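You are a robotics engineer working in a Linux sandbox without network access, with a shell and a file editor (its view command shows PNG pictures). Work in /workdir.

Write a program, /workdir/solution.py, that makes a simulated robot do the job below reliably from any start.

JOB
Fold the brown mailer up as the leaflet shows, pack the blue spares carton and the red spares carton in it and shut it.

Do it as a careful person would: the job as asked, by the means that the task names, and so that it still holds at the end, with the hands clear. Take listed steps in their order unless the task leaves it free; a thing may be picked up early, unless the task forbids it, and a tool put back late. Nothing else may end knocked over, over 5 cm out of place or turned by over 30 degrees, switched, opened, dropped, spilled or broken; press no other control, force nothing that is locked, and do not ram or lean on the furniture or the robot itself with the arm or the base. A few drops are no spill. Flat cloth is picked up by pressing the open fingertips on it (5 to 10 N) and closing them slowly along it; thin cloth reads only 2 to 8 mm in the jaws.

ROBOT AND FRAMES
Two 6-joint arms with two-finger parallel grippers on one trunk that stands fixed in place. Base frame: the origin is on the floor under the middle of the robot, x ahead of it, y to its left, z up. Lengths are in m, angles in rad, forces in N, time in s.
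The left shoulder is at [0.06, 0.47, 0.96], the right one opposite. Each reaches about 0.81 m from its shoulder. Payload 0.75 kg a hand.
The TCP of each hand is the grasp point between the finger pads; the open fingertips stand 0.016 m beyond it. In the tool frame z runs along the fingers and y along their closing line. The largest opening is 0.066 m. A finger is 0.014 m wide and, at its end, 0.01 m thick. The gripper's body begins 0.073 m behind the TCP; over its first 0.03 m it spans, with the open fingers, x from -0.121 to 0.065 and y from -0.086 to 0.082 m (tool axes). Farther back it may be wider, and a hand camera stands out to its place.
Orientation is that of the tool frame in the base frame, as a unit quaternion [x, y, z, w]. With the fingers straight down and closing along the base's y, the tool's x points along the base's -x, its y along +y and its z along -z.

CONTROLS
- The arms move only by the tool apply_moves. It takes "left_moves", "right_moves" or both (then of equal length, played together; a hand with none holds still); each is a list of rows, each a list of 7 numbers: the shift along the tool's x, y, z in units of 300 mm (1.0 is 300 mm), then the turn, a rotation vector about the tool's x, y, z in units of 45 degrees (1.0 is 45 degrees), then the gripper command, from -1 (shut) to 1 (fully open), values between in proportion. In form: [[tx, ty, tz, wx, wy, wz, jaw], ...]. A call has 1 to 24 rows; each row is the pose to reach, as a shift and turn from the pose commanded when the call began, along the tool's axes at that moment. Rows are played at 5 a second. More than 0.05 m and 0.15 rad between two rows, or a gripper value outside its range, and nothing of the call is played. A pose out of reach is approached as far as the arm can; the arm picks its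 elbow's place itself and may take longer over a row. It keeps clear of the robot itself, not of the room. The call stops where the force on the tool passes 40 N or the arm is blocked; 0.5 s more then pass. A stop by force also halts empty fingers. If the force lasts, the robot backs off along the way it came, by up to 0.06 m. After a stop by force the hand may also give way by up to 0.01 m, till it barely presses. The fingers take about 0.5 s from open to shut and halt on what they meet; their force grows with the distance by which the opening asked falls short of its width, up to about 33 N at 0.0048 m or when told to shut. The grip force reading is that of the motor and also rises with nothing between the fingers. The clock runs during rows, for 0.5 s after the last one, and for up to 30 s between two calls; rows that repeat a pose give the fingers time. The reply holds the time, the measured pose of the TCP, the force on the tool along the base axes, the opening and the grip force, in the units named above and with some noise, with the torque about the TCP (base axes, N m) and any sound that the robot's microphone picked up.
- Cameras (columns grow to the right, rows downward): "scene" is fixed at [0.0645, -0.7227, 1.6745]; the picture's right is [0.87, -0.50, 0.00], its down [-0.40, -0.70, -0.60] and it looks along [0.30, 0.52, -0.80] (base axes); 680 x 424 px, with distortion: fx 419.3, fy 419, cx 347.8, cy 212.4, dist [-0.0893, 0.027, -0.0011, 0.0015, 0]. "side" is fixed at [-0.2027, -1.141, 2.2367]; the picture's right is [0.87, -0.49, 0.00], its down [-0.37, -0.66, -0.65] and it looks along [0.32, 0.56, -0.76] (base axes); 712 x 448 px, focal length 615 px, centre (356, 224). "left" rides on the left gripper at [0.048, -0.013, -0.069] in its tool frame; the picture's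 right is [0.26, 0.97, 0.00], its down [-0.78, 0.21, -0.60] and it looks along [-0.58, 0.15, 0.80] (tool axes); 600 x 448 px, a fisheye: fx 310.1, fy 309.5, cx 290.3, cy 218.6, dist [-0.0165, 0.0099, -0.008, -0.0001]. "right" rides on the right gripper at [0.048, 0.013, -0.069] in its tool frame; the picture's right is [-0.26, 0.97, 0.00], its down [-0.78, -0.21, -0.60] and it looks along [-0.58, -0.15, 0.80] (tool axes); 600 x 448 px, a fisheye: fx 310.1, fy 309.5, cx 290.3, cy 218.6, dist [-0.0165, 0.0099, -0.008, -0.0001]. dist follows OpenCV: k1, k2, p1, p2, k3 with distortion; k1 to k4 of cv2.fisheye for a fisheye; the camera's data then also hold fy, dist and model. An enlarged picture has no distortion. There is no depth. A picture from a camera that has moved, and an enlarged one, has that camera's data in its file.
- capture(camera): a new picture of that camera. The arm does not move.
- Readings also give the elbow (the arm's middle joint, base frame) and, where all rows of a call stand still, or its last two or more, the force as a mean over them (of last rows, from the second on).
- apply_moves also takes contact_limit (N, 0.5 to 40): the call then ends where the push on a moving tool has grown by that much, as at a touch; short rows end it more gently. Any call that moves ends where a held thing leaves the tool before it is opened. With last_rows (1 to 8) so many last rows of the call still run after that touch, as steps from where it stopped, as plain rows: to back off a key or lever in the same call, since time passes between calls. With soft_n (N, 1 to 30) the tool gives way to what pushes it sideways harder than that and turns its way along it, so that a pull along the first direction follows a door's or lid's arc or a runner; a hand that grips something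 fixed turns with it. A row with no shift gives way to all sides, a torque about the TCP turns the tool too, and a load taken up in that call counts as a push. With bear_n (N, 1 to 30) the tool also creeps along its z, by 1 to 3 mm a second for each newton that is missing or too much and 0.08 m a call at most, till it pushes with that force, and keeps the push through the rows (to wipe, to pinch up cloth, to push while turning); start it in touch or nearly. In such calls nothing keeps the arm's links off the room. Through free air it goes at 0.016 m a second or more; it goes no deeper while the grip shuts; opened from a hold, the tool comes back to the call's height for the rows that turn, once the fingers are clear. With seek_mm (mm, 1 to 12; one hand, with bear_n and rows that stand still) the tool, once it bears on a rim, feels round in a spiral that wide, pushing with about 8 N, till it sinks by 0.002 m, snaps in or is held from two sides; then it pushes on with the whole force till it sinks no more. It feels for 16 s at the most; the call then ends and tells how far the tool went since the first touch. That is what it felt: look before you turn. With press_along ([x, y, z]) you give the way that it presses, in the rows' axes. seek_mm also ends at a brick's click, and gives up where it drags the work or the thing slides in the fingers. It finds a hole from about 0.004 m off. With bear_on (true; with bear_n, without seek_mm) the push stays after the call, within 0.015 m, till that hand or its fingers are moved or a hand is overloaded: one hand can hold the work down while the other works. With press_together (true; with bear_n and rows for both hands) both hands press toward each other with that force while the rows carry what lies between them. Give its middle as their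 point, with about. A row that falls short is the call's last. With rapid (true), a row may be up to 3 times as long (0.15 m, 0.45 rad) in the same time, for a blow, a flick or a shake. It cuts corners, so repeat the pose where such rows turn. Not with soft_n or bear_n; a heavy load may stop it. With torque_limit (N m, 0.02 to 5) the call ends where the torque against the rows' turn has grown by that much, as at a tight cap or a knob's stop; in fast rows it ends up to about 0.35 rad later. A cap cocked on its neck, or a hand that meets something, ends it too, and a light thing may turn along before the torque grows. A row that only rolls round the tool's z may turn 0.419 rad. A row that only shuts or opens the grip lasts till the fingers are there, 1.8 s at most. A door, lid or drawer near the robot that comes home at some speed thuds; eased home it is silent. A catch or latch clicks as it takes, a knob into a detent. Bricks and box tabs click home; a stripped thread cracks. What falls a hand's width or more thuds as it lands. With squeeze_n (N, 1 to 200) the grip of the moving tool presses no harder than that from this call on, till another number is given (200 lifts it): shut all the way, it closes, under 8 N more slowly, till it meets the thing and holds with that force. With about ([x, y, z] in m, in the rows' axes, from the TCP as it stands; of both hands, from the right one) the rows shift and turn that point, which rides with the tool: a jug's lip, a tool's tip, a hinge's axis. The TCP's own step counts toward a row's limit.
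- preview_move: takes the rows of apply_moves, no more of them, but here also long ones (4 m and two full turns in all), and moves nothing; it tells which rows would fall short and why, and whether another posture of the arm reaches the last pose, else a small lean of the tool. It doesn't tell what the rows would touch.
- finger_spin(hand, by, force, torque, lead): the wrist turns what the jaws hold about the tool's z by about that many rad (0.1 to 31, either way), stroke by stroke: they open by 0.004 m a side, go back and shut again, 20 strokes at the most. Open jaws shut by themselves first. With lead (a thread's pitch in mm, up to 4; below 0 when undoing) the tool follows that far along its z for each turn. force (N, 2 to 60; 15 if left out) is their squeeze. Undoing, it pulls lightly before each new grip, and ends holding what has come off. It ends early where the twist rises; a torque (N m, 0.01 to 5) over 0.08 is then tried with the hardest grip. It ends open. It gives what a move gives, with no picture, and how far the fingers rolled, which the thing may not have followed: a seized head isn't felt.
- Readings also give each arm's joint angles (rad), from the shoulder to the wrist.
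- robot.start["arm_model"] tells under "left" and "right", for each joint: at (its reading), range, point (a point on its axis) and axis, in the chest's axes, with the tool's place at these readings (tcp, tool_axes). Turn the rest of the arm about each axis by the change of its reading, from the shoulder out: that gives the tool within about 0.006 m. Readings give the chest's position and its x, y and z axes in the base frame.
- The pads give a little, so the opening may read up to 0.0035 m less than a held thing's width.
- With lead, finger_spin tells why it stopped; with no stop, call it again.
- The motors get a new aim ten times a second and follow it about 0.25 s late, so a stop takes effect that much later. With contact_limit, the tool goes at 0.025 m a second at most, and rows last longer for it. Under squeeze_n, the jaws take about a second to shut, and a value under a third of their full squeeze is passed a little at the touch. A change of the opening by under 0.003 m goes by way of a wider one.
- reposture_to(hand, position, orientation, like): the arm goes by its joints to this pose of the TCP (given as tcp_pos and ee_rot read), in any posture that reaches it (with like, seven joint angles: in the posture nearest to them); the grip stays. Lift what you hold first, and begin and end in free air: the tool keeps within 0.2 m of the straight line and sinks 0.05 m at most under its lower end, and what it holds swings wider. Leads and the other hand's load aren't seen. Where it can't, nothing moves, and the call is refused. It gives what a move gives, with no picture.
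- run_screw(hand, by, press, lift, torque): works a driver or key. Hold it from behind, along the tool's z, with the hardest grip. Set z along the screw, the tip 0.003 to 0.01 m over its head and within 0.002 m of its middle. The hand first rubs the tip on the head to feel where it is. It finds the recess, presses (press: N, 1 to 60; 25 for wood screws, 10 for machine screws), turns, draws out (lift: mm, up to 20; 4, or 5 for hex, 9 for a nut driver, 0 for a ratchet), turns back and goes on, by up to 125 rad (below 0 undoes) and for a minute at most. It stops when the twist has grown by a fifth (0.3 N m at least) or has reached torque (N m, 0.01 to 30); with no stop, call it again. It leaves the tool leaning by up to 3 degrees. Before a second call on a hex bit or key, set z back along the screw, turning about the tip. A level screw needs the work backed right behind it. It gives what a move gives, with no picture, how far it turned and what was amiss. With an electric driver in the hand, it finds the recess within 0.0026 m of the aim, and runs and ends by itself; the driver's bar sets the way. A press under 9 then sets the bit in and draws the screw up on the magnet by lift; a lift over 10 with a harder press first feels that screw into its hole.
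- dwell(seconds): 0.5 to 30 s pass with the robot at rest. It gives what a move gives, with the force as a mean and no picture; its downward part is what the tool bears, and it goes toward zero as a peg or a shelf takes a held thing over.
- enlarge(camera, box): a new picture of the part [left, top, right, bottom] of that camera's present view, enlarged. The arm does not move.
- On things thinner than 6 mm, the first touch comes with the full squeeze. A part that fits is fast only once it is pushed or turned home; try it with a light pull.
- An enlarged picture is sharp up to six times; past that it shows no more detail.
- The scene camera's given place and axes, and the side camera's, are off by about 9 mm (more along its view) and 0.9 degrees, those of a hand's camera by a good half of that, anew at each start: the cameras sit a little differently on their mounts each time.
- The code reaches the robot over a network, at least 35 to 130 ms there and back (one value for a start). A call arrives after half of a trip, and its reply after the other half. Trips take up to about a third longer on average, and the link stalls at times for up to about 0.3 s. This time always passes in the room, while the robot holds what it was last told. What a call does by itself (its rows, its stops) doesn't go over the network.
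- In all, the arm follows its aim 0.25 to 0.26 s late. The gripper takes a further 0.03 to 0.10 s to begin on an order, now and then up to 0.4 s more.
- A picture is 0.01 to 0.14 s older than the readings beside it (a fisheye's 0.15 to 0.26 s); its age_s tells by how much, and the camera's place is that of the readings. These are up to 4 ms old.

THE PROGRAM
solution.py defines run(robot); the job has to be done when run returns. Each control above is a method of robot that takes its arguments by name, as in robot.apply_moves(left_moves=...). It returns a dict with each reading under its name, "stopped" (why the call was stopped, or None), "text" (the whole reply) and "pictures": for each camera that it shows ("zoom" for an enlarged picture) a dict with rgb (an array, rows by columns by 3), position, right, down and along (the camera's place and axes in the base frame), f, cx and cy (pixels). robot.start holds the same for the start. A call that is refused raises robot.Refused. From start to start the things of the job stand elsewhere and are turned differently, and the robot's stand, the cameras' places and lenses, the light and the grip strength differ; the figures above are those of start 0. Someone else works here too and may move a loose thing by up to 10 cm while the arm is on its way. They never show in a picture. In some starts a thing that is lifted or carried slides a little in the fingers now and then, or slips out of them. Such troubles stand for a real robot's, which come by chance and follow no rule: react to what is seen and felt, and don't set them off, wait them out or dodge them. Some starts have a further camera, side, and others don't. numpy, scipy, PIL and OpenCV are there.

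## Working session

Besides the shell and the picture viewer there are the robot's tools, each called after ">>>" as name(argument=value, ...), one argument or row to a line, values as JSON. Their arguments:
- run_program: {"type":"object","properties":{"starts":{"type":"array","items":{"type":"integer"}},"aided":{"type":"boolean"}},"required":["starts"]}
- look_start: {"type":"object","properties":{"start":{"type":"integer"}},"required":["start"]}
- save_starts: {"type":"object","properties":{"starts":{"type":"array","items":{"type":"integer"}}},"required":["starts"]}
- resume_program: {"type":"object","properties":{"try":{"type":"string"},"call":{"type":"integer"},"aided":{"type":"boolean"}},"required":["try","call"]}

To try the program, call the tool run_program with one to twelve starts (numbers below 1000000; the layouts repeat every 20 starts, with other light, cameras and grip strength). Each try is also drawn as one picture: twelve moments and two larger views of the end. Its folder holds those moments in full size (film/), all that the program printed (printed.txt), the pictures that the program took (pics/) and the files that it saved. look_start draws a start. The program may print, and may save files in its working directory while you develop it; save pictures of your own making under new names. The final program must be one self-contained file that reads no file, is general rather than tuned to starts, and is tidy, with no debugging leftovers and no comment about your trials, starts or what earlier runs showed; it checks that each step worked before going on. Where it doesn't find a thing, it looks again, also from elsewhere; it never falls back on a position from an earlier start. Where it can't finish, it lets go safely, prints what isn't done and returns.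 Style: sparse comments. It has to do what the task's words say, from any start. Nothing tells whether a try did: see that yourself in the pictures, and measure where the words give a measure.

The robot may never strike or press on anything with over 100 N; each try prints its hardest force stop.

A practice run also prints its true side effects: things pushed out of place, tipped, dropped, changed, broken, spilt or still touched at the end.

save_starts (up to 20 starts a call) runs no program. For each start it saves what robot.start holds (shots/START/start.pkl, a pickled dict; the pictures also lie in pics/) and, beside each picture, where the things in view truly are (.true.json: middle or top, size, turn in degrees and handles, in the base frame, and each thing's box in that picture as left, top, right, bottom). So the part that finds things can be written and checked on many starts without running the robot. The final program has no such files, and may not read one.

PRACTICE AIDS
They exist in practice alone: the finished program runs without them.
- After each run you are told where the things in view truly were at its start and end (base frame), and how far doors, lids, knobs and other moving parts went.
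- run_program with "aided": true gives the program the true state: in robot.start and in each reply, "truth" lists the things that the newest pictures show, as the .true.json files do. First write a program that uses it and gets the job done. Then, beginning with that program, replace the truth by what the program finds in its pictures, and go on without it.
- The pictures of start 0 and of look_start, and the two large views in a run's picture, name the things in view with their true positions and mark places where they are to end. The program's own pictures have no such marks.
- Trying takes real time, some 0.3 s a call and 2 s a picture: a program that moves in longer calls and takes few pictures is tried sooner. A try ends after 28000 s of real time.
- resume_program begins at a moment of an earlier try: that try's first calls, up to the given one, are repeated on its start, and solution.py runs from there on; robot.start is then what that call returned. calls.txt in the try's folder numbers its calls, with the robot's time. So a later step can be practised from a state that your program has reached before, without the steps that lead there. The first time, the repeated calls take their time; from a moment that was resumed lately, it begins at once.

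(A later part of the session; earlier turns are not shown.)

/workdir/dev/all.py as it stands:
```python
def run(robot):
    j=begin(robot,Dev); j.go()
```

```bash
cd /workdir; wc -l src/*.py dev/h.py dev/f.py dev/all.py; cat src/a_base.py src/b_arm.py
```

```text
   104 src/a_base.py
   259 src/b_arm.py
   128 src/c_model.py
   277 src/d_sight.py
   149 src/e_job.py
   391 src/f_fold.py
   178 src/g_pack.py
   305 src/h_run.py
    96 dev/h.py
    62 dev/f.py
     2 dev/all.py
  1951 total
"""Fold the mailer as its leaflet shows, pack the two spares cartons and shut it.

Places on the mailer are (u, v, z) in mm: u from the middle of its base toward the lid,
v to the left, z up from the table. Angles of creases are in degrees, 0 when flat.
"""
import re
from collections import namedtuple

import cv2
import numpy as np
from scipy.ndimage import map_coordinates
from scipy.optimize import least_squares
from scipy.spatial import cKDTree
from scipy.spatial.transform import Rotation

LEFT, RIGHT = 1, -1
SIDES = (LEFT, RIGHT)
NAME = {LEFT: 'left', RIGHT: 'right'}
OPEN, SHUT = 1.0, -1.0


class Failed(Exception):
    """A step that could not be done."""


# ---------------------------------------------------------------- geometry

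def unit(v):
    v = np.asarray(v, float)
    return v / np.linalg.norm(v, axis=-1, keepdims=True)


def turn(vector):
    return cv2.Rodrigues(np.asarray(vector, float))[0]


def turn_of(R):
    return Rotation.from_matrix(R).as_rotvec()


def pose(R=None, p=(0, 0, 0)):
    T = np.eye(4)
    if R is not None:
        T[:3, :3] = R
    T[:3, 3] = p
    return T


def inverse(T):
    return pose(T[:3, :3].T, -T[:3, :3].T @ T[:3, 3])


def carry(T, points):
    return np.asarray(points, float) @ T[:3, :3].T + T[:3, 3]


def nudge(six):
    return pose(turn(six[3:]), six[:3])


def between(A, B):
    """The shift and turn from pose A to pose B, in A's axes."""
    D = inverse(A) @ B
    return np.r_[D[:3, 3], turn_of(D[:3, :3])]


def flat_pose(x, y, yaw, z):
    return pose(turn([0, 0, yaw]), [x, y, z])


def wrap(angle):
    return (angle + np.pi) % (2 * np.pi) - np.pi


def apart(start, goal):
    """The shift and turn from one (x, y, yaw) to another."""
    return np.r_[(goal - start)[:2], wrap(goal[2] - start[2])]


def near(a, b, mm, degrees):
    return np.linalg.norm(apart(a, b)[:2]) < mm / 1000 and abs(apart(a, b)[2]) < np.radians(degrees)


def raised(tip, mm):
    return pose(p=(0, 0, mm / 1000)) @ tip


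def sind(degrees):
    return np.sin(np.radians(degrees))


def cosd(degrees):
    return np.cos(np.radians(degrees))


def stance(facing, ahead=0.0, left=0.0):
    """Tool axes for fingers that point down, but `ahead` degrees toward +x and `left` toward +y.

    The hand's camera looks toward the compass angle `facing`; the jaws close across that.
    """
    upright = turn([0, 0, np.radians(facing)]) @ np.diag([-1.0, 1.0, -1.0])
    return turn(np.radians([left, -ahead, 0])) @ upright


# ---------------------------------------------------------------- the arms

JOINTS = [0, 1, 3, 4, 5, 6]
TO_TIP = pose(p=(0, 0, 0.016))
ROW_UNITS = np.repeat([0.3, np.pi / 4], 3)
# A joint at rest lies off its command by a sag and by friction, both growing with the weight it bears.
SAG = np.radians([0, 0.149, 0.147, 0.77, 0.3, 0])
FRICTION = np.radians([0.27, 0.12, 0.10, 0.21, 0.12, 0.38])
LOAD_FRICTION = np.radians([0, 0.084, 0.095, 0, 0, 0])
STRAIGHTEST = 0.55
STIFFNESS = np.array([55, 220, 240, 55, 120, 40])
# In mm from the fingertips: boxes round the rail, wrist and cameras; a finger's half width and thickness by stretches.
BODY = np.array([[(-32, -86, -116), (32, 86, -89)], [(-36, -35, -231), (36, 35, -89)],
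                 [(-121, -24, -151), (-30, 24, -104)], [(38, -22, -108), (65, 22, -82)]])
FINGER = [(7, 10, -16, 0), (11, 14, -36, -16), (17, 21, -58, -36), (25, 28, -89, -58)]

# Where the fingertips are to go, the jaw command (None keeps it), mm a row, and the force to exert there.
# With no step the arm goes by its joints.
Waypoint = namedtuple('Waypoint', 'tip jaw step push', defaults=(None, None, 30, (0, 0, 0)))


def hand_gap(tip, width, points):
    """How many mm a hand, its jaws that many mm open, keeps from these points."""
    fingers = [[(-x, -width / 2 - y, low), (x, width / 2 + y, high)] for x, y, low, high in FINGER]
    boxes, local = np.vstack([BODY, fingers])[:, :, None], carry(inverse(tip), points) * 1000
    return np.linalg.norm(np.maximum(np.maximum(boxes[:, 0] - local, local - boxes[:, 1]), 0), axis=2).min()


class Arm:
    """One arm: its kinematics, what has been learnt of its errors, and what it was last told."""

    def __init__(self, start, side):
        self.side, self.name = side, NAME[side]
        model = start['arm_model'][self.name]
        chest = np.array(start['chest position'])
        self.at = np.array(model['at'])[JOINTS]
        self.limits = np.array(model['range'])[JOINTS]
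        self.points = np.array(model['point'])[JOINTS] + chest
        self.axes = unit(np.array(model['axis'])[JOINTS])
        axes = Rotation.from_matrix(np.array(model['tool_axes']).T).as_matrix()
        self.tool = pose(axes, np.array(model['tcp']) + chest)
        self.shoulder = self.points[1]
        self.offsets = np.zeros(6)
        self.mount = np.zeros(6)
        self.read(start)
        self.jaw = float(np.clip(self.width / 0.033 - 1, -1, 1))
        self.rebase()

    def chain(self, q):
        """The tool's pose, and a point on each joint's axis with that axis."""
        R, t, points, axes = np.eye(3), np.zeros(3), [], []
        for point, axis, angle in zip(self.points, self.axes, q - self.at):
            points.append(R @ point + t)
            axes.append(R @ axis)
            Q = turn(axis * angle)
            t, R = t + R @ (point - Q @ point), R @ Q
        return pose(R, t) @ self.tool, np.array(points), np.array(axes)

    def forward(self, q):
        return self.chain(q)[0]

    def load(self, q):
        """The torque that the arm's own weight puts on each joint."""
        T, points, axes = self.chain(q)
        masses = [(2, (points[1] + points[2]) / 2, 0.8), (3, (points[2] + points[4]) / 2, 0.85),
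                  (6, carry(T, [-0.01, 0, -0.11]), 0.9)]
        return sum(-9.8 * mass * np.cross(axes, middle - points)[:, 2] * (np.arange(6) < count)
                   for count, middle, mass in masses)

    def solve(self, tip, q):
        """Joint readings near q that put the fingertips at this pose, and how far they miss.

        The tool leans a little off rather than the elbow straightening or the forearm rolling far.
        """
        q = np.array(q, float)
        for _ in range(60):
            T, points, axes = self.chain(q + self.offsets)
            T = T @ TO_TIP
            error = np.r_[tip[:3, 3] - T[:3, 3], 0.04 * turn_of(tip[:3, :3] @ T[:3, :3].T)]
            ease = np.diag([0, 0, 0.05 * (q[2] < STRAIGHTEST), 0.003, 0, 0])
            J = np.vstack([np.hstack([np.cross(axes, T[:3, 3] - points), 0.04 * axes]).T, ease])
            step = np.linalg.solve(J.T @ J + 2e-6 * np.eye(6), J.T @ np.r_[error, ease @ ([0, 0, STRAIGHTEST, 0, 0, 0] - q)])
            step *= min(1.0, 0.3 / (np.abs(step).max() + 1e-12))
            q = np.clip(q + step, self.limits[:, 0] + 0.03, self.limits[:, 1] - 0.03)
            if np.abs(step).max() < 1e-4:
                break
        return q, np.linalg.norm(error * np.repeat([1, 0.3], 3))

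    def posture(self, tip):
        """Joint readings for this pose with the elbow up and the forearm least rolled, or None."""
        heading = np.arctan2(*(tip[:2, 3] - self.shoulder[:2])[::-1])
        found = [self.solve(tip, [heading, 0.6, 1.2, 0, 1.1, roll]) for roll in (-2.1, 0, 2.1)] + [self.solve(tip, self.q)]
        found = [q for q, miss in found if miss < 0.002 and abs(q[3]) < 2.3 and q[4] > 0]
        return min(found, key=lambda q: abs(q[3]) + 0.1 * abs(q[5]), default=None)

    def reaches(self, *tips):
        """Whether the hand can go through these poses in one posture."""
        q = self.posture(tips[0])
        for tip in tips:
            if q is None:
                return False
            q, miss = self.solve(tip, q)
            if miss > 0.0012 or q[2] < STRAIGHTEST + 0.02:
                return False
        return True

    def read(self, reply):
        key = self.name + '_'
        self.joints = np.array(reply[key + 'joint angles'])[JOINTS]
        self.reading = pose(Rotation.from_quat(reply[key + 'ee_rot']).as_matrix(), reply[key + 'tcp_pos'])
        self.width = reply[key + 'width']
        self.force = np.array(reply[key + 'ft_force'])

    def corrected(self, reading, joints):
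        return self.forward(joints + self.offsets) @ inverse(self.forward(joints)) @ reading

    @property
    def tip(self):
        return self.corrected(self.reading, self.joints) @ TO_TIP

    def hull(self):
        """Points all over the hand's body."""
        shares = np.mgrid[0:1:5j, 0:1:7j, 0:1:4j].reshape(3, -1).T
        return carry(self.aim, np.vstack([low + (high - low) * shares for low, high in BODY]) / 1000)

    def rebase(self):
        self.sent, self.aim, self.q = self.reading, self.tip, self.joints
        self.lead, self.push, self.astray = np.zeros(6), np.zeros(3), True

    def command(self, q):
        """The pose to ask for, so that the soft joints come to rest at q while exerting self.push."""
        T, points, axes = self.chain(q)
        load = self.load(q)
        effort = np.cross(axes, (T @ TO_TIP)[:3, 3] - points) @ self.push
        friction = FRICTION + LOAD_FRICTION * np.abs(load)
        self.lead = np.clip(self.lead + 4 * (q - self.q) / friction, -1, 1)
        self.q = q
        return self.forward(q - SAG * load + friction * self.lead + effort / STIFFNESS)

    def above(self, tip, height):
        """The pose raised to a height, and drawn in toward the shoulder as far as that needs."""
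        away = unit((tip[:3, 3] - self.shoulder) * [1, 1, 0])
        poses = (pose(p=[0, 0, max(height - tip[2, 3], 0)] - away * back) @ tip for back in (0, 0.02, 0.04, 0.06))
        return next((T for T in poses if self.posture(T) is not None), tip)

    def swing(self, tip, things):
        """Rows by the joints; they go over the top where the hand would brush one of these points."""
        start, goal = self.q, self.posture(tip)
        if goal is None:
            self.rebase()
            raise Failed('a pose is out of reach of the %s arm' % self.name)
        path = [self.forward(q + self.offsets) @ TO_TIP for q in np.linspace(start, goal, 16)]
        if things is not None:
            gaps, top = [hand_gap(T, 66, things) for T in path], things[:, 2].max() + 0.03
            if min(gaps) < min(15, gaps[0] - 2, gaps[-1] - 2):
                return self.plan([Waypoint(self.above(self.aim, top)), Waypoint(self.above(tip, top), step=None), Waypoint(tip)])
        longest = max(max(np.linalg.norm(between(A, B).reshape(2, 3), axis=1) / [0.036, 0.12])
                      for A, B in zip(path, path[1:]))
        self.aim, self.push = tip, np.zeros(3)
        return [(self.command(q), self.jaw) for q in np.linspace(start, goal, int(15 * longest) + 2)[1:]]

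    def plan(self, way, things=None):
        rows = []
        for goal, jaw, step, push in way:
            self.jaw = self.jaw if jaw is None else jaw
            if step is None:
                rows += self.swing(goal, things)
                continue
            start, six = self.aim, between(self.aim, self.aim if goal is None else goal)
            pushed, more = self.push, np.array(push) - self.push
            count = int(np.ceil(max(np.linalg.norm(six[:3]) * 1000 / step, np.linalg.norm(six[3:]) / 0.11,
                                    np.linalg.norm(more * [1, 1, 0.4]) / 2, 1) - 1e-6))
            for k in range(1, count + 1):
                self.aim, self.push = start @ nudge(six * k / count), pushed + more * k / count
                q, miss = self.solve(self.aim, self.q)
                if miss > 0.002:
                    self.rebase()
                    raise Failed('a pose is out of reach of the %s arm' % self.name)
                rows.append((self.command(q), self.jaw))
        return rows

    def rows(self, way, things):
        """Cuts a list of waypoints into rows of (command, jaw)."""
        rows, short = self.plan(way, things), []
        for (A, _), (B, jaw) in zip([(self.sent, None)] + rows, rows):
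            six = between(A, B)
            count = int(max(np.linalg.norm(six.reshape(2, 3), axis=1) / [0.048, 0.143])) + 1
            short += [(A @ nudge(six * k / count), jaw) for k in range(1, count + 1)]
        return short


class Hands:
    """Moves the two arms by the true places of their fingertips."""

    def __init__(self, robot):
        self.robot = robot
        self.arm = {side: Arm(robot.start, side) for side in SIDES}
        self.clicks = 0

    def take(self, reply):
        self.reply = reply
        self.clicks += len(re.findall(r'heard:.*click', reply['text']))
        for arm in self.arm.values():
            arm.read(reply)

    def play(self, rows, carrying=False, **options):
        """Plays rows for one or both arms; False if the call was cut short.

        Card that slides between the fingers also ends a call; unless something is carried, the rows go on.
        """
        length, first = max(len(r) for r in rows.values()), 0
        while first < length:
            parts = {side: [path[min(k, len(path) - 1)] for k in range(first, min(length, first + 24))]
                     for side, path in rows.items()}
            moves = {NAME[side] + '_moves': [[*(between(self.arm[side].sent, T) / ROW_UNITS).tolist(), float(jaw)]
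                                             for T, jaw in part] for side, part in parts.items()}
            self.take(self.robot.apply_moves(**moves, **options))
            slid = re.search(r'row (\d+).*held thing left', self.reply['text'])
            if slid and not carrying:
                done = int(slid.group(1))
                for side, arm in self.arm.items():
                    self.send(side, parts[side][done - 1][0] if side in rows else arm.sent, arm.joints)
                first += max(done - 1, 1)
            elif self.reply['stopped'] or any('out of reach' in key for key in self.reply):
                for side, arm in self.arm.items():
                    if side in rows:
                        arm.rebase()
                    else:
                        self.send(side, arm.sent, arm.joints)
                return False
            else:
                for side, part in parts.items():
                    self.arm[side].sent = part[-1][0]
                first += 24
        return True

    def send(self, side, T, like):
        """Goes to a commanded pose by the joints, which also settles what the arm was last told."""
        self.take(self.robot.reposture_to(hand=NAME[side], position=T[:3, 3].tolist(),
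                                          orientation=Rotation.from_matrix(T[:3, :3]).as_quat().tolist(),
                                          like=np.insert(like, 2, 0).tolist()))
        self.arm[side].sent = T

    def move(self, ways, things=None, **options):
        return self.play({side: self.arm[side].rows(way, things) for side, way in ways.items()}, **options)

    def jump(self, side, tip):
        arm = self.arm[side]
        q, miss = arm.solve(tip, arm.q)
        if miss > 0.002:
            raise Failed('a pose is out of reach of the %s arm' % arm.name)
        arm.push = np.zeros(3)
        self.send(side, arm.command(q), q)
        arm.aim, arm.astray = tip, False
        if self.reply['stopped']:
            arm.rebase()
            raise Failed('the %s arm was stopped on its way' % arm.name)
```

```bash
cd /workdir; cat src/c_model.py src/e_job.py
```

```text
# ---------------------------------------------------------------- the mailer's shape

CARD = 0.003
CARTONS = {'blue': np.array([56, 40, 17]), 'red': np.array([50, 36, 17])}
WHITE_BAND = [(0, 0), (1, 0), (1, 0.38), (0, 0.38)]
LETTERING = [(0.11, 0.55), (0.89, 0.55), (0.89, 0.75), (0.11, 0.75)]


def mirrored(half):
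    return half + [(u, -v) for u, v in half[::-1] if v]


def cut_panels():
    """Each panel's name, parent, direction from its crease, the crease's place, and outline."""
    ear = [(55, 90), (106.5, 90), (106, 111.5), (91, 137.5), (59.5, 137.5), (55, 133)]
    notch = [(-98.5, 0), (-99.9, 5.2), (-103.7, 9.1), (-109, 10.5)]
    tuck = [(209.4, 78.2), (240, 78.2), (248, 76.7), (255, 72.2), (259.5, 65.7), (261, 57.8)]
    panels = [
        ('base', None, None, 0, mirrored([(-51.5, 93.3), (51.5, 93.3)])),
        ('front', 'base', (-1, 0), 51.5, mirrored(notch + [(-109, 90.5), (-51.5, 90.5)])),
        ('back', 'base', (1, 0), 51.5, mirrored([(51.5, 90.5), (109.6, 90.5)])),
        ('lid', 'back', (1, 0), 109.6, mirrored([(109.6, 83), (209.4, 83)])),
        ('tuck', 'lid', (1, 0), 209.4, mirrored(tuck))]
    for side in SIDES:
        for name, parent, crease, outline in [
                ('front ear', 'front', 90, [(-u, v) for u, v in ear]),
                ('back ear', 'back', 90, ear),
                ('outer', 'base', 93.3, [(-53, 93.3), (53, 93.3), (53, 151.1), (-53, 151.1)]),
                ('top', ('outer', side), 151.1, [(-48.5, 151.1), (48.5, 151.1), (48.2, 158), (-48.2, 158)]),
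                ('inner', ('top', side), 158, [(-48.2, 158), (48.2, 158), (45.5, 214), (9.5, 214), (7.5, 217.6),
                                               (-7.5, 217.6), (-9.5, 214), (-45.5, 214)]),
                ('wing', 'lid', 82, [(113, 82), (202.8, 82), (186, 131.5), (155, 131.5), (137, 120.5),
                                     (123.5, 108), (116, 96.6)])]:
            panels.append(((name, side), parent, (0, side), crease, [(u, v * side) for u, v in outline]))
    return panels


class Pattern:
    """The flat pattern as a map of panels, with points along every panel's edges and inside it."""

    def __init__(self):
        self.panels = cut_panels()
        self.names = [panel[0] for panel in self.panels]
        self.map = np.full((1200, 1200), -1, np.int16)
        for k, panel in enumerate(self.panels):
            cv2.fillPoly(self.map, [np.round(np.array(panel[4]) * 2 + 600).astype(np.int32)], k)
        points, normals, owners = [], [], []
        for k, panel in enumerate(self.panels):
            corners = np.array(panel[4], float)
            sense = np.sign(cv2.contourArea(corners.astype(np.float32), True))
            for a, b in zip(corners, np.roll(corners, -1, 0)):
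                length = np.linalg.norm(b - a)
                for s in np.linspace(2, length - 2, int(length / 4) + 1) if length > 7 else []:
                    points.append([*(a + (b - a) * s / length) / 1000, 0])
                    normals.append(np.array([b[1] - a[1], a[0] - b[0], 0]) * sense / length)
                    owners.append(k)
        self.points, self.normals, self.owners = np.array(points), np.array(normals), np.array(owners)
        self.cut = self.panel_at(self.points + self.normals * 0.0012) < 0

    def panel_at(self, points):
        index = np.clip(np.round(points[..., :2] * 2000 + 600), 0, 1199).astype(int)
        return self.map[index[..., 1], index[..., 0]]

    def fold(self, base, angles):
        """The poses of all panels, for the base's pose on the table and the creases' angles."""
        poses = {None: base @ pose(p=(0, 0, CARD / 2))}
        for name, parent, way, crease, _ in self.panels:
            poses[name] = poses[parent]
            if angles.get(name):
                R = turn(np.array([way[1], -way[0], 0]) * np.radians(angles[name]))
                pivot = np.array([*way, 0]) * crease / 1000
                poses[name] = poses[parent] @ pose(R, pivot - R @ pivot)
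        return np.array([poses[name] for name in self.names])

    def skin(self, poses, spacing=0.008):
        """Points all over the folded card."""
        flat = np.mgrid[-0.108:0.262:spacing, -0.216:0.217:spacing, 0:1].reshape(3, -1).T
        owners = self.panel_at(flat)
        T = poses[owners[owners >= 0]]
        return np.einsum('nij,nj->ni', T[:, :3, :3], flat[owners >= 0]) + T[:, :3, 3]

    def first_hit(self, poses, eye, points):
        """For rays from the eye through the points: the panel met first, and at what share of the way."""
        R, t = poses[:, :3, :3], poses[:, :3, 3]
        origin = np.einsum('kji,kj->ki', R, eye - t)
        rays = (points - eye) @ R
        share = -origin[:, None, 2] / np.where(np.abs(rays[..., 2]) < 1e-9, 1e-9, rays[..., 2])
        own = self.panel_at(origin[:, None] + rays * share[..., None]) == np.arange(len(poses))[:, None]
        share = np.where(own & (share > 0), share, np.inf)
        return np.where(np.isfinite(share.min(0)), share.argmin(0), -1), share.min(0)

    def edge_places(self, poses, index, faces):
        T = poses[self.owners[index]]
        return np.einsum('nij,nj->ni', T[:, :3, :3], self.points[index] + faces[:, None] * [0, 0, CARD / 2]) + T[:, :3, 3]

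    def family(self, name):
        """The numbers of a panel and of all that hang on it."""
        names = [name]
        for panel in self.panels:
            if panel[1] in names:
                names.append(panel[0])
        return [self.names.index(name) for name in names]

    def visible_edges(self, poses, eye, focal, panels=None):
        """The edge points that show: index, face, whether card lies behind, place, way out, way along."""
        index = np.flatnonzero(np.isin(self.owners, range(len(poses)) if panels is None else panels))
        R = poses[self.owners[index], :3, :3]
        out, up = np.einsum('nij,nj->ni', R, self.normals[index]), R[:, :, 2]
        ray = eye - self.edge_places(poses, index, np.zeros(len(index)))
        distance = np.linalg.norm(ray, axis=1)
        facing, cut = (ray * up).sum(1) / distance, self.cut[index]
        band = cut * (ray * out).sum(1) / distance * CARD * focal / distance
        lying = np.abs(up[:, 2]) > 0.8
        far = (band > 0) & ~lying
        P = self.edge_places(poses, index, np.sign(facing) * np.where(far, -1, 1))
        inside = self.first_hit(poses, eye, P - out * 0.002)[1]
        behind, outside = self.first_hit(poses, eye, P + out * 0.004)
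        free = (np.minimum(inside, outside) > 1 - 0.006 / distance) & (np.abs(facing) > 0.15 * lying)
        on_card = (behind >= 0) & ~(lying & (band > 1.2))
        use = free & ((behind < 0) | np.where(on_card, cut & (outside > 1 + 0.008 / distance), True))
        faces = np.sign(facing) * np.where(far & (on_card | (out[:, 2] > 0.6)), -1, 1)
        P = self.edge_places(poses, index, faces)
        return index[use], faces[use], on_card[use], P[use], unit(out + up * (faces * ~lying * (band <= 0) - np.sign(facing) * far)[:, None])[use], np.cross(up, out)[use]


PATTERN = Pattern()


# ---------------------------------------------------------------- finding the mailer, and the arms' own errors

MIDDLE = 55
TABLE_GUESS = 0.74


class Bench(Hands):
    """Knows where the mailer is and keeps the arms calibrated against it."""

    def __init__(self, robot):
        super().__init__(robot)
        self.table = TABLE_GUESS
        self.place = None
        self.angles = {}
        self.locked = set()
        self.sights = []
        self.views = []
        self.places = []

    @property
    def base(self):
        return flat_pose(*self.place, self.table)

    @property
    def poses(self):
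        return PATTERN.fold(self.base, self.angles)

    def at(self, u, v, z, R, jaw=None, step=30, push=(0, 0, 0)):
        """A waypoint given on the mailer."""
        return Waypoint(self.base @ pose(R, np.array([u, v, z]) / 1000), jaw, step, self.base[:3, :3] @ push)

    def where(self, side):
        """The fingertips' (u, v, z)."""
        return (inverse(self.base) @ self.arm[side].tip)[:3, 3] * 1000

    def rise(self, side, mm, jaw=None, step=30):
        """A waypoint straight above the hand's present aim."""
        return Waypoint(raised(self.arm[side].aim, mm), jaw, step)

    def capture(self, camera):
        return Sight(self.robot.capture(camera=camera)['pictures'][camera])

    def see(self, side):
        arm = self.arm[side]
        sight = self.capture(arm.name)
        sight.pose = arm.corrected(sight.given, arm.joints) @ nudge(arm.mount)
        return sight

    def observe(self, *sides, unsure={}):
        """Brings the mailer's place and angles up to date; False if the pictures do not show it well."""
        self.sights = [self.see(side) for side in sides]
        shape, self.share = Shape(self.place, self.table, self.angles, self.locked).follow(self.sights, unsure)
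        if self.share > 0.5:
            self.place, self.angles = shape.place, shape.angles
        return self.share > 0.5

    def stand_by(self, side, middle, height, facing=0, ahead=0, left=0, out=0.16):
        """A reachable pose on the hand's own side of a place on the table, its camera turned that way."""
        arm = self.arm[side]
        spot = np.array([np.clip(middle[0] - 0.08, 0.26, 0.36), middle[1] + side * out])
        away = spot - arm.shoulder[:2]
        spot = arm.shoulder[:2] + unit(away) * np.clip(np.linalg.norm(away), 0.3, 0.53)
        heading = np.degrees(np.arctan2(*(middle - spot)[::-1]))
        R = turn([0, 0, np.radians(heading)]) @ stance(facing, ahead, left * side)
        return pose(R, [*spot, self.table + height])

    def find_blank(self):
        sights = [Sight(picture) for picture in self.robot.start['pictures'].values()]
        for side in SIDES:
            self.jump(side, self.stand_by(side, np.array([0.42, 0.05]), 0.27, out=0.2))
        for y in (0.05, 0.25, -0.15, None):
            for sight in sorted(sights, key=lambda s: s.lens.get('model') == 'fisheye'):
                place = seek_blank(sight, self.table, np.radians(np.arange(0, 360, 6)))
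                if camera_over_blank(sight, place, self.table):
                    self.place = place
                    return
            if y is not None:
                self.move({s: [Waypoint(self.stand_by(s, np.array([0.42, y]), 0.27, out=0.2), OPEN)] for s in SIDES})
                sights = [self.see(side) for side in SIDES] + [self.capture('scene')]
        raise Failed('the flat mailer was not found')

    def note_view(self, side):
        """Takes a picture of the flat blank for the calibration."""
        arm, sight = self.arm[side], self.see(side)
        for yaws in (self.place[2] + np.radians([-8, -4, 0, 4, 8]), np.radians(np.arange(0, 360, 6))):
            place = seek_blank(sight, self.table, yaws)
            found = camera_over_blank(sight, place, self.table)
            if found:
                cover = np.linalg.inv(found[1]) * 4 + np.diag([0.0005] * 3 + [0.002] * 3) ** 2
                self.views.append(dict(side=side, joints=arm.joints, given=sight.given, seen=found[0],
                                       weight=np.linalg.inv(np.linalg.cholesky(cover)), epoch=len(self.places) - 1))
                return

    def adjust(self):
        """Fits joint offsets, camera mounts, the table's height and the blank's places to all views."""
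        def unpack(x):
            for side, part in zip(SIDES, (x[:12], x[12:24])):
                self.arm[side].offsets, self.arm[side].mount = part[:6], part[6:]
            self.table = TABLE_GUESS + x[24]
            self.places = list(x[25:].reshape(-1, 3))

        def errors():
            for view in self.views:
                arm = self.arm[view['side']]
                camera = arm.corrected(view['given'], view['joints']) @ nudge(arm.mount)
                yield view['weight'] @ between(flat_pose(*self.places[view['epoch']], self.table) @ view['seen'], camera)

        def misfit(x):
            unpack(x)
            robust = [e / (1 + e @ e / 50) ** 0.4 for e in errors()]
            return np.concatenate(robust + [(x - prior) / spread])

        spread = np.r_[([0.015, 0.015, 0.02, 0.04, 0.04, 0.04] + [0.004] * 3 + [0.007] * 3) * 2, 0.003,
                       [0.3] * (3 * len(self.places))]
        prior = np.r_[np.zeros(25), np.ravel(self.places)]
        start = np.r_[np.ravel([[self.arm[s].offsets, self.arm[s].mount] for s in SIDES]),
                      self.table - TABLE_GUESS, np.ravel(self.places)]
        unpack(least_squares(misfit, start, x_scale=np.minimum(spread, 0.03), max_nfev=25).x)
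        self.place = self.places[-1].copy()
        for arm in self.arm.values():
            arm.aim = arm.forward(arm.q + arm.offsets) @ TO_TIP
        return [np.linalg.norm(e) for e in errors()]

    def survey(self, looks):
        """Looks at the flat blank with both hands from several poses; False if the views disagree."""
        self.places.append(self.place.copy())
        first = len(self.views)
        middle = carry(self.base, [MIDDLE / 1000, 0, 0])[:2]
        for look in looks:
            self.move({side: [Waypoint(self.stand_by(side, middle, *look), OPEN), Waypoint()] for side in SIDES})
            for side in SIDES:
                self.note_view(side)
        errors = self.adjust()
        good = [view for view, e in zip(self.views, errors) if e < 10]
        counts = [sum(view['side'] == side and view['epoch'] == len(self.places) - 1 for view in good) for side in SIDES]
        self.views = good if min(counts) >= 0.7 * len(looks) else self.views[:first]
        return len(self.views) > first

    def calibrate(self):
        looks = [(0.24, 0, -10, 0), (0.16, 45, 0, -15), (0.10, 20, 20, 20), (0.17, -40, 5, 25),
                 (0.11, -25, -22, -5), (0.08, -45, 15, -25), (0.12, 40, -15, 15)]
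        for _ in range(3):
            if self.survey(looks):
                return
            sight = self.capture('scene')
            place = seek_blank(sight, self.table, np.radians(np.arange(0, 360, 6)))
            if camera_over_blank(sight, place, self.table):
                self.place = place
        raise Failed('the hand cameras could not be calibrated on the flat mailer')
```

```bash
cd /workdir; cat src/d_sight.py
```

```text
# ---------------------------------------------------------------- pictures

class Sight:
    """A picture with its camera's pose and the colour measures used on it."""

    def __init__(self, picture):
        self.lens = picture
        self.focal = picture['f']
        axes = Rotation.from_matrix(np.column_stack([picture[k] for k in ('right', 'down', 'along')])).as_matrix()
        self.pose = self.given = pose(axes, picture['position'])
        rgb = cv2.GaussianBlur(picture['rgb'].astype(np.float32), (0, 0), 0.7)
        low, high = rgb.min(2), rgb.max(2)
        pale = (high - low < 0.22 * high) & (high > 70) & (high < 250)
        if pale.sum() > 500:
            white = np.median(rgb[pale & (low >= np.median(low[pale]))], 0)
            rgb *= white.mean() / white
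        self.rgb = rgb
        self.light = rgb.mean(2)
        self.brown = rgb[..., 0] - rgb[..., 2]
        self.shade = -np.log(self.light + 10)
        self.card, self.bare = self.kinds()
        dark = ((self.light < 0.36 * np.percentile(self.light, 90)) & (self.brown < 18)).astype(np.uint8)
        self.blocked = cv2.dilate(cv2.morphologyEx(dark, cv2.MORPH_OPEN, np.ones((9, 9))), np.ones((9, 9)))

    def pixels(self, points, camera=None):
        q = carry(inverse(self.pose if camera is None else camera), points)
        lens = self.lens
        depth = np.maximum(q[..., 2], 1e-6)
        x, y = q[..., 0] / depth, q[..., 1] / depth
        if lens.get('model') == 'fisheye':
            r = np.hypot(q[..., 0], q[..., 1]) + 1e-12
            t = np.minimum(np.arctan2(r, q[..., 2]), 1.4)
            bent = t * np.polyval([*lens['dist'][::-1], 1], t * t)
            x, y = q[..., 0] * bent / r, q[..., 1] * bent / r
        elif lens.get('dist') is not None:
            k1, k2, p1, p2, k3 = lens['dist']
            r2 = np.minimum(x * x + y * y, 2.0)
            gain = np.polyval([k3, k2, k1, 1], r2)
            x, y = x * gain + 2 * p1 * x * y + p2 * (r2 + 2 * x * x), y * gain + p1 * (r2 + 2 * y * y) + 2 * p2 * x * y
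        return np.stack([lens['f'] * x + lens['cx'], lens.get('fy', lens['f']) * y + lens['cy']], -1)

    @staticmethod
    def at(image, pixels, beyond=np.nan):
        return map_coordinates(image, [pixels[..., 1], pixels[..., 0]], order=1, cval=beyond, output=np.float32)

    def kinds(self):
        """Masks of what looks like card and what looks like the bare table."""
        red, green, blue = np.moveaxis(self.rgb, 2, 0)
        tint = self.brown / (self.light + 10)
        card = (tint > 0.2) & (tint < 0.85) & (red - green < 0.62 * self.brown) & (red > green)
        table = (self.rgb.max(2) - self.rgb.min(2) < 0.14 * self.light) & (self.light > 0.45 * np.percentile(self.light, 90))
        return card.astype(np.float32), table.astype(np.float32)

    def hue(self, colour):
        """How surely each pixel has a carton's colour."""
        red, green, blue = np.moveaxis(self.rgb, 2, 0)
        if colour == 'blue':
            return np.clip(((blue - red) / (blue + 15) - 0.12) / 0.22, 0, 1) * (blue - green > 0.15 * (blue - red))
        return np.clip(((red - green) / (red + 15) - 0.14) / 0.22, 0, 1) * (green - blue < 0.25 * (red - green))

    def edges(self, poses, reach, camera=None, panels=None):
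        """Seeks the card's edges within `reach` pixels of where they should be."""
        camera = self.pose if camera is None else camera
        seen = PATTERN.visible_edges(poses, camera[:3, 3], self.focal, panels)
        keep = self.at(self.blocked, self.pixels(seen[3], camera), 1) < 0.01
        index, faces, on_card, P, out, along = (a[keep] for a in seen)
        spot = self.pixels(P, camera)
        along = unit(self.pixels(P + along * 0.0005, camera) - spot + 1e-9)
        normal = along[:, ::-1] * [-1, 1]
        normal *= np.sign((normal * (self.pixels(P + out * 0.0005, camera) - spot)).sum(1))[:, None]
        steps = np.arange(-reach - 1.5, reach + 1.6, 0.5)
        line = spot[:, None] + normal[:, None] * steps[:, None]
        profile = np.zeros(line.shape[:2])
        for image, chosen, wide in ((self.brown, ~on_card, 1), (self.shade, on_card, 2)):
            profile[chosen] = np.mean([self.at(image, line[chosen] + along[chosen, None] * k) for k in (-wide, 0, wide)], 0)
        on_card = on_card[:, None]
        fall = (profile[:, :-6] - profile[:, 6:]) / np.where(on_card, 1.3, np.abs(profile[:, :-6]) + 25)
        slope = profile[:, 1:-5] - profile[:, 5:-1]
        clear = self.at(self.blocked, line[:, 3:-3], 1) < 0.01
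        slope, fall = np.nan_to_num(slope) * clear, np.nan_to_num(fall) * clear
        best = np.clip((slope * (1 - 0.4 * (steps[3:-3] / reach) ** 2)).argmax(1), 1, slope.shape[1] - 2)
        n = np.arange(len(best))
        a, b, c = slope[n, best - 1], slope[n, best], slope[n, best + 1]
        shift = steps[best + 3] + 0.5 * np.clip(0.5 * (a - c) / np.minimum(a - 2 * b + c, -1e-6), -1, 1)
        return dict(index=index, faces=faces, found=spot + normal * shift[:, None], normal=normal, shift=shift,
                    clear=fall[n, best] > np.where(on_card[:, 0], 0.12, 0.22), bare=self.at(self.bare, spot - 6 * normal, 0))

    def misfit(self, edges, poses, camera=None):
        spots = self.pixels(PATTERN.edge_places(poses, edges['index'], edges['faces']), camera)
        return ((spots - edges['found']) * edges['normal']).sum(1)[edges['clear']]


def refine(sights, build, spread, reaches, panels=None):
    """Fits parameters, each 0 +- its spread, to the card's edges; build gives the panels' and cameras' poses."""
    x, spread = np.zeros(len(spread)), np.asarray(spread, float)
    for reach in reaches:
        poses, cameras = build(x * spread)
        edges = [s.edges(poses, reach, c, panels) for s, c in zip(sights, cameras)]

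        def misfit(y):
            poses, cameras = build(y * spread)
            return np.concatenate([s.misfit(e, poses, c) for s, e, c in zip(sights, edges, cameras)])

        r = misfit(x)
        J = np.column_stack([(misfit(x + d * 0.01) - r) * 100 for d in np.eye(len(x))])
        step = np.zeros(len(x))
        for scale in np.geomspace(reach / 2, max(0.6, reach / 8), 5):
            weight = 0.5 / (1 + ((r + J @ step) / scale) ** 2) / max(1.0, reach / 6)
            information = J.T @ (J * weight[:, None]) + np.eye(len(x))
            step = -np.linalg.solve(information, J.T @ (weight * r) + x)
        x = x + step
    return x * spread, information / np.outer(spread, spread)


def agreement(sight, poses, camera=None, panels=None):
    """How many of the edge points that should show lie on an edge, and how many should show."""
    edges = sight.edges(poses, 3, camera, panels)
    return int((edges['clear'] & (np.abs(edges['shift']) < 1.8)).sum()), len(edges['index'])


def evidence(sights, poses, panels=None):
    """Grows with the edges found where these poses put them, and falls with those that are missing."""
    found = [sight.edges(poses, 3, None, panels) for sight in sights]
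    return sum((e['clear'] * (1 - (e['shift'] / 4.5) ** 2) - 0.4 - e['bare']).sum() for e in found)


def seek_blank(sight, table, yaws):
    """The flat blank's rough (x, y, yaw) as this picture alone has it."""
    cell = 0.004
    xs, ys = np.arange(-0.15, 1.05, cell), np.arange(-0.7, 0.8, cell)
    grid = np.stack([*np.meshgrid(xs, ys), np.full((len(ys), len(xs)), table)], -1)
    card, bare = (sight.at(mask, sight.pixels(grid), 0) for mask in (sight.card, sight.bare))
    span = np.arange(-75, 76) * cell
    patch = np.stack([*np.meshgrid(span, span), np.zeros((151, 151))], -1)
    best = (-np.inf, None)
    for yaw in yaws:
        inside = (PATTERN.panel_at(patch @ turn([0, 0, yaw])) >= 0).astype(np.float32)
        ring = cv2.dilate(inside, np.ones((11, 11))) - inside
        score = (cv2.matchTemplate(card, 0.5 * inside - 0.3 * ring, cv2.TM_CCORR)
                 + cv2.matchTemplate(bare, ring - inside, cv2.TM_CCORR))
        _, top, _, (i, j) = cv2.minMaxLoc(score)
        if top > best[0]:
            best = (top, np.array([xs[i + 75], ys[j + 75], yaw]))
    return best[1]


def camera_over_blank(sight, place, table):
    """The camera's pose in the flat blank's frame and how sure that is, or None."""
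    base = flat_pose(*place, table)
    poses = PATTERN.fold(base, {})
    six, information = refine([sight], lambda six: (poses, [sight.pose @ nudge(six)]),
                              [0.02] * 3 + [0.08] * 3, (24, 20, 16, 12, 8, 5, 3, 3))
    camera = sight.pose @ nudge(six)
    good, count = agreement(sight, poses, camera)
    if good < 110 or good < 0.55 * count:
        return None
    return inverse(base) @ camera, information


def carton_points(colour, place, floor, count=5):
    """A grid of points on a carton's top, and then on its bottom."""
    across = np.linspace(-0.5, 0.5, count)
    shares = np.array([(u, v, z) for z in (1, 0) for v in across for u in across])
    return carry(flat_pose(*place, floor), shares * CARTONS[colour] / 1000)


def fit_carton(sight, colour, floor, middle, mailer):
    """Fits the carton's coloured faces near a place; gives how well they match, and its (x, y, yaw)."""
    eye, top = sight.pose[:3, 3], floor + CARTONS[colour][2] / 1000
    span = np.arange(-70, 71) / 1000
    patch = np.stack([*np.meshgrid(middle[0] + span, middle[1] + span), np.full((141, 141), top)], -1)
    pixels = sight.pixels(patch)
    seen = sight.at(sight.hue(colour), pixels, 0)
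    hidden = PATTERN.first_hit(mailer, eye, patch.reshape(-1, 3))[1].reshape(141, 141) < 1
    known = (seen > 0.5) | ((sight.at(sight.blocked, pixels, 1) < 0.01) & ~hidden)

    def drawn(place):
        corners = carton_points(colour, place, floor, 2) - eye
        spots = ((eye + corners * (top - eye[2]) / corners[:, 2:])[:, :2] - middle) * 1000 + 70
        on_top = lambda shares: spots[0] + np.array(shares) @ (spots[1:3] - spots[0])
        image = np.zeros((141, 141), np.uint8)
        for polygon, value in ((spots, 255), (on_top(WHITE_BAND), 0), (on_top(LETTERING), 100)):
            cv2.fillConvexPoly(image, cv2.convexHull(np.round(polygon * 16).astype(np.int32)), value, cv2.LINE_AA, 4)
        return image.astype(np.float32) / 255

    def match(place):
        whole = drawn(place)
        shown = whole * known
        return np.minimum(shown, seen).sum() / max(np.maximum(shown, seen).sum(), 0.6 * whole.sum(), 1)

    centre = lambda image: np.array([image.sum(0) @ span, image.sum(1) @ span]) / (image.sum() + 1e-6)
    found = []
    for yaws in np.radians(np.arange(0, 360, 12)).reshape(6, -1):
        place = max((np.r_[middle + centre(seen) - centre(drawn([*middle, yaw])), yaw] for yaw in yaws), key=match)
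        best = match(place)
        for size in (4, 4, 2, 2, 1, 1, 0.5):
            for step in np.vstack([np.eye(3), -np.eye(3)]) * [0.001, 0.001, 0.03] * size:
                share = match(place + step)
                if share > best:
                    best, place = share, place + step
        found.append((best, *place))
    return max(found)[0], np.array(max(found)[1:])


def seek_carton(sight, colour, floor, mailer):
    """The best fit of a carton anywhere on the table."""
    xs, ys = np.arange(0.18, 0.82, 0.004), np.arange(-0.36, 0.42, 0.004)
    grid = np.stack([*np.meshgrid(xs, ys), np.full((len(ys), len(xs)), floor + 0.012)], -1)
    seen = sight.at(sight.hue(colour), sight.pixels(grid), 0)
    blob = cv2.GaussianBlur(seen, (0, 0), 4) - 1.5 * cv2.GaussianBlur(seen, (0, 0), 11)
    found = [(0.0, None)]
    for _ in range(3):
        _, most, _, (i, j) = cv2.minMaxLoc(blob)
        if most > 0.1:
            found.append(fit_carton(sight, colour, floor, grid[j, i, :2], mailer))
            cv2.circle(blob, (i, j), 12, 0, -1)
    return max(found, key=lambda fit: fit[0])


class Shape:
    """The mailer's place on the table and its creases' angles."""

    def __init__(self, place, table, angles, locked=()):
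        self.place, self.table, self.angles, self.locked = np.array(place, float), table, dict(angles), locked

    def poses(self, shift=(0, 0, 0), angles=()):
        return PATTERN.fold(flat_pose(*(self.place + shift), self.table), {**self.angles, **dict(angles)})

    def settle(self, sights, spreads, reaches, panels=None):
        """Fits the place, and the creases named in spreads."""
        def bent(x):
            return {name: self.angles[name] + more for name, more in zip(spreads, x[3:])}

        x, _ = refine(sights, lambda x: (self.poses(x[:3], bent(x)), [None] * len(sights)),
                      [0.01, 0.01, 0.08, *spreads.values()], reaches, panels)
        self.place, self.angles = self.place + x[:3], {**self.angles, **bent(x)}

    def scan(self, sights, name, low, high):
        """Tries a crease at all angles in a range."""
        family = PATTERN.family(name)
        reach = np.ptp(PATTERN.points[np.isin(PATTERN.owners, family)] @ [*PATTERN.panels[family[0]][2], 0])
        tried = np.arange(low, high, max(0.17 / reach, 1.3))
        scores = [evidence(sights, self.poses(angles={name: angle}), family) for angle in tried]
        self.angles[name] = float(tried[np.argmax(scores - 2 * ((tried - tried.mean()) / (high - low)) ** 2)])

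    def rough_places(self, sights):
        """The places nearby where the mailer, folded as it is, would cover the most card."""
        skin = PATTERN.skin(PATTERN.fold(np.eye(4), self.angles), 0.016)
        shifts = np.mgrid[-0.12:0.121:0.008, -0.12:0.121:0.008, 0:1].reshape(3, -1).T
        found = []
        for yaw in self.place[2] + np.radians(np.arange(-36, 37, 4)):
            points = carry(flat_pose(*self.place[:2], yaw, self.table), skin) + shifts[:, None]
            score = sum(s.at(s.card - 2 * s.bare, s.pixels(points), 0).sum(1) for s in sights)
            found.append((score.max(), *(self.place[:2] + shifts[score.argmax(), :2]), yaw))
        return [np.array(place[1:]) for place in sorted(found, reverse=True)[:3]]

    def fit(self, sights, unsure):
        """Fits all that is bent; unsure gives ranges for creases that may have gone far. Gives the share of edges found."""
        loose = {k for name in unsure for k in PATTERN.family(name)}
        firm = sorted(set(range(len(PATTERN.names))) - loose)
        self.settle(sights, {}, (20, 12, 6), firm)
        for name, span in unsure.items():
            self.scan(sights, name, *span)
        self.settle(sights, {name: 5 for name in self.angles if name not in self.locked}, (12, 8, 5, 3))
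        good, count = np.sum([agreement(sight, self.poses()) for sight in sights], 0)
        return good / max(count, 120)

    def follow(self, sights, unsure):
        """The shape that fits these pictures, and how well; sought farther off if the mailer has been moved."""
        shapes = [Shape(self.place, self.table, self.angles, self.locked)]
        shares = [shapes[0].fit(sights, unsure)]
        if shares[0] < 0.6:
            shapes += [Shape(place, self.table, self.angles, self.locked) for place in self.rough_places(sights)]
            shares += [shape.fit(sights, unsure) for shape in shapes[1:]]
        return shapes[np.argmax(shares)], max(shares)
```

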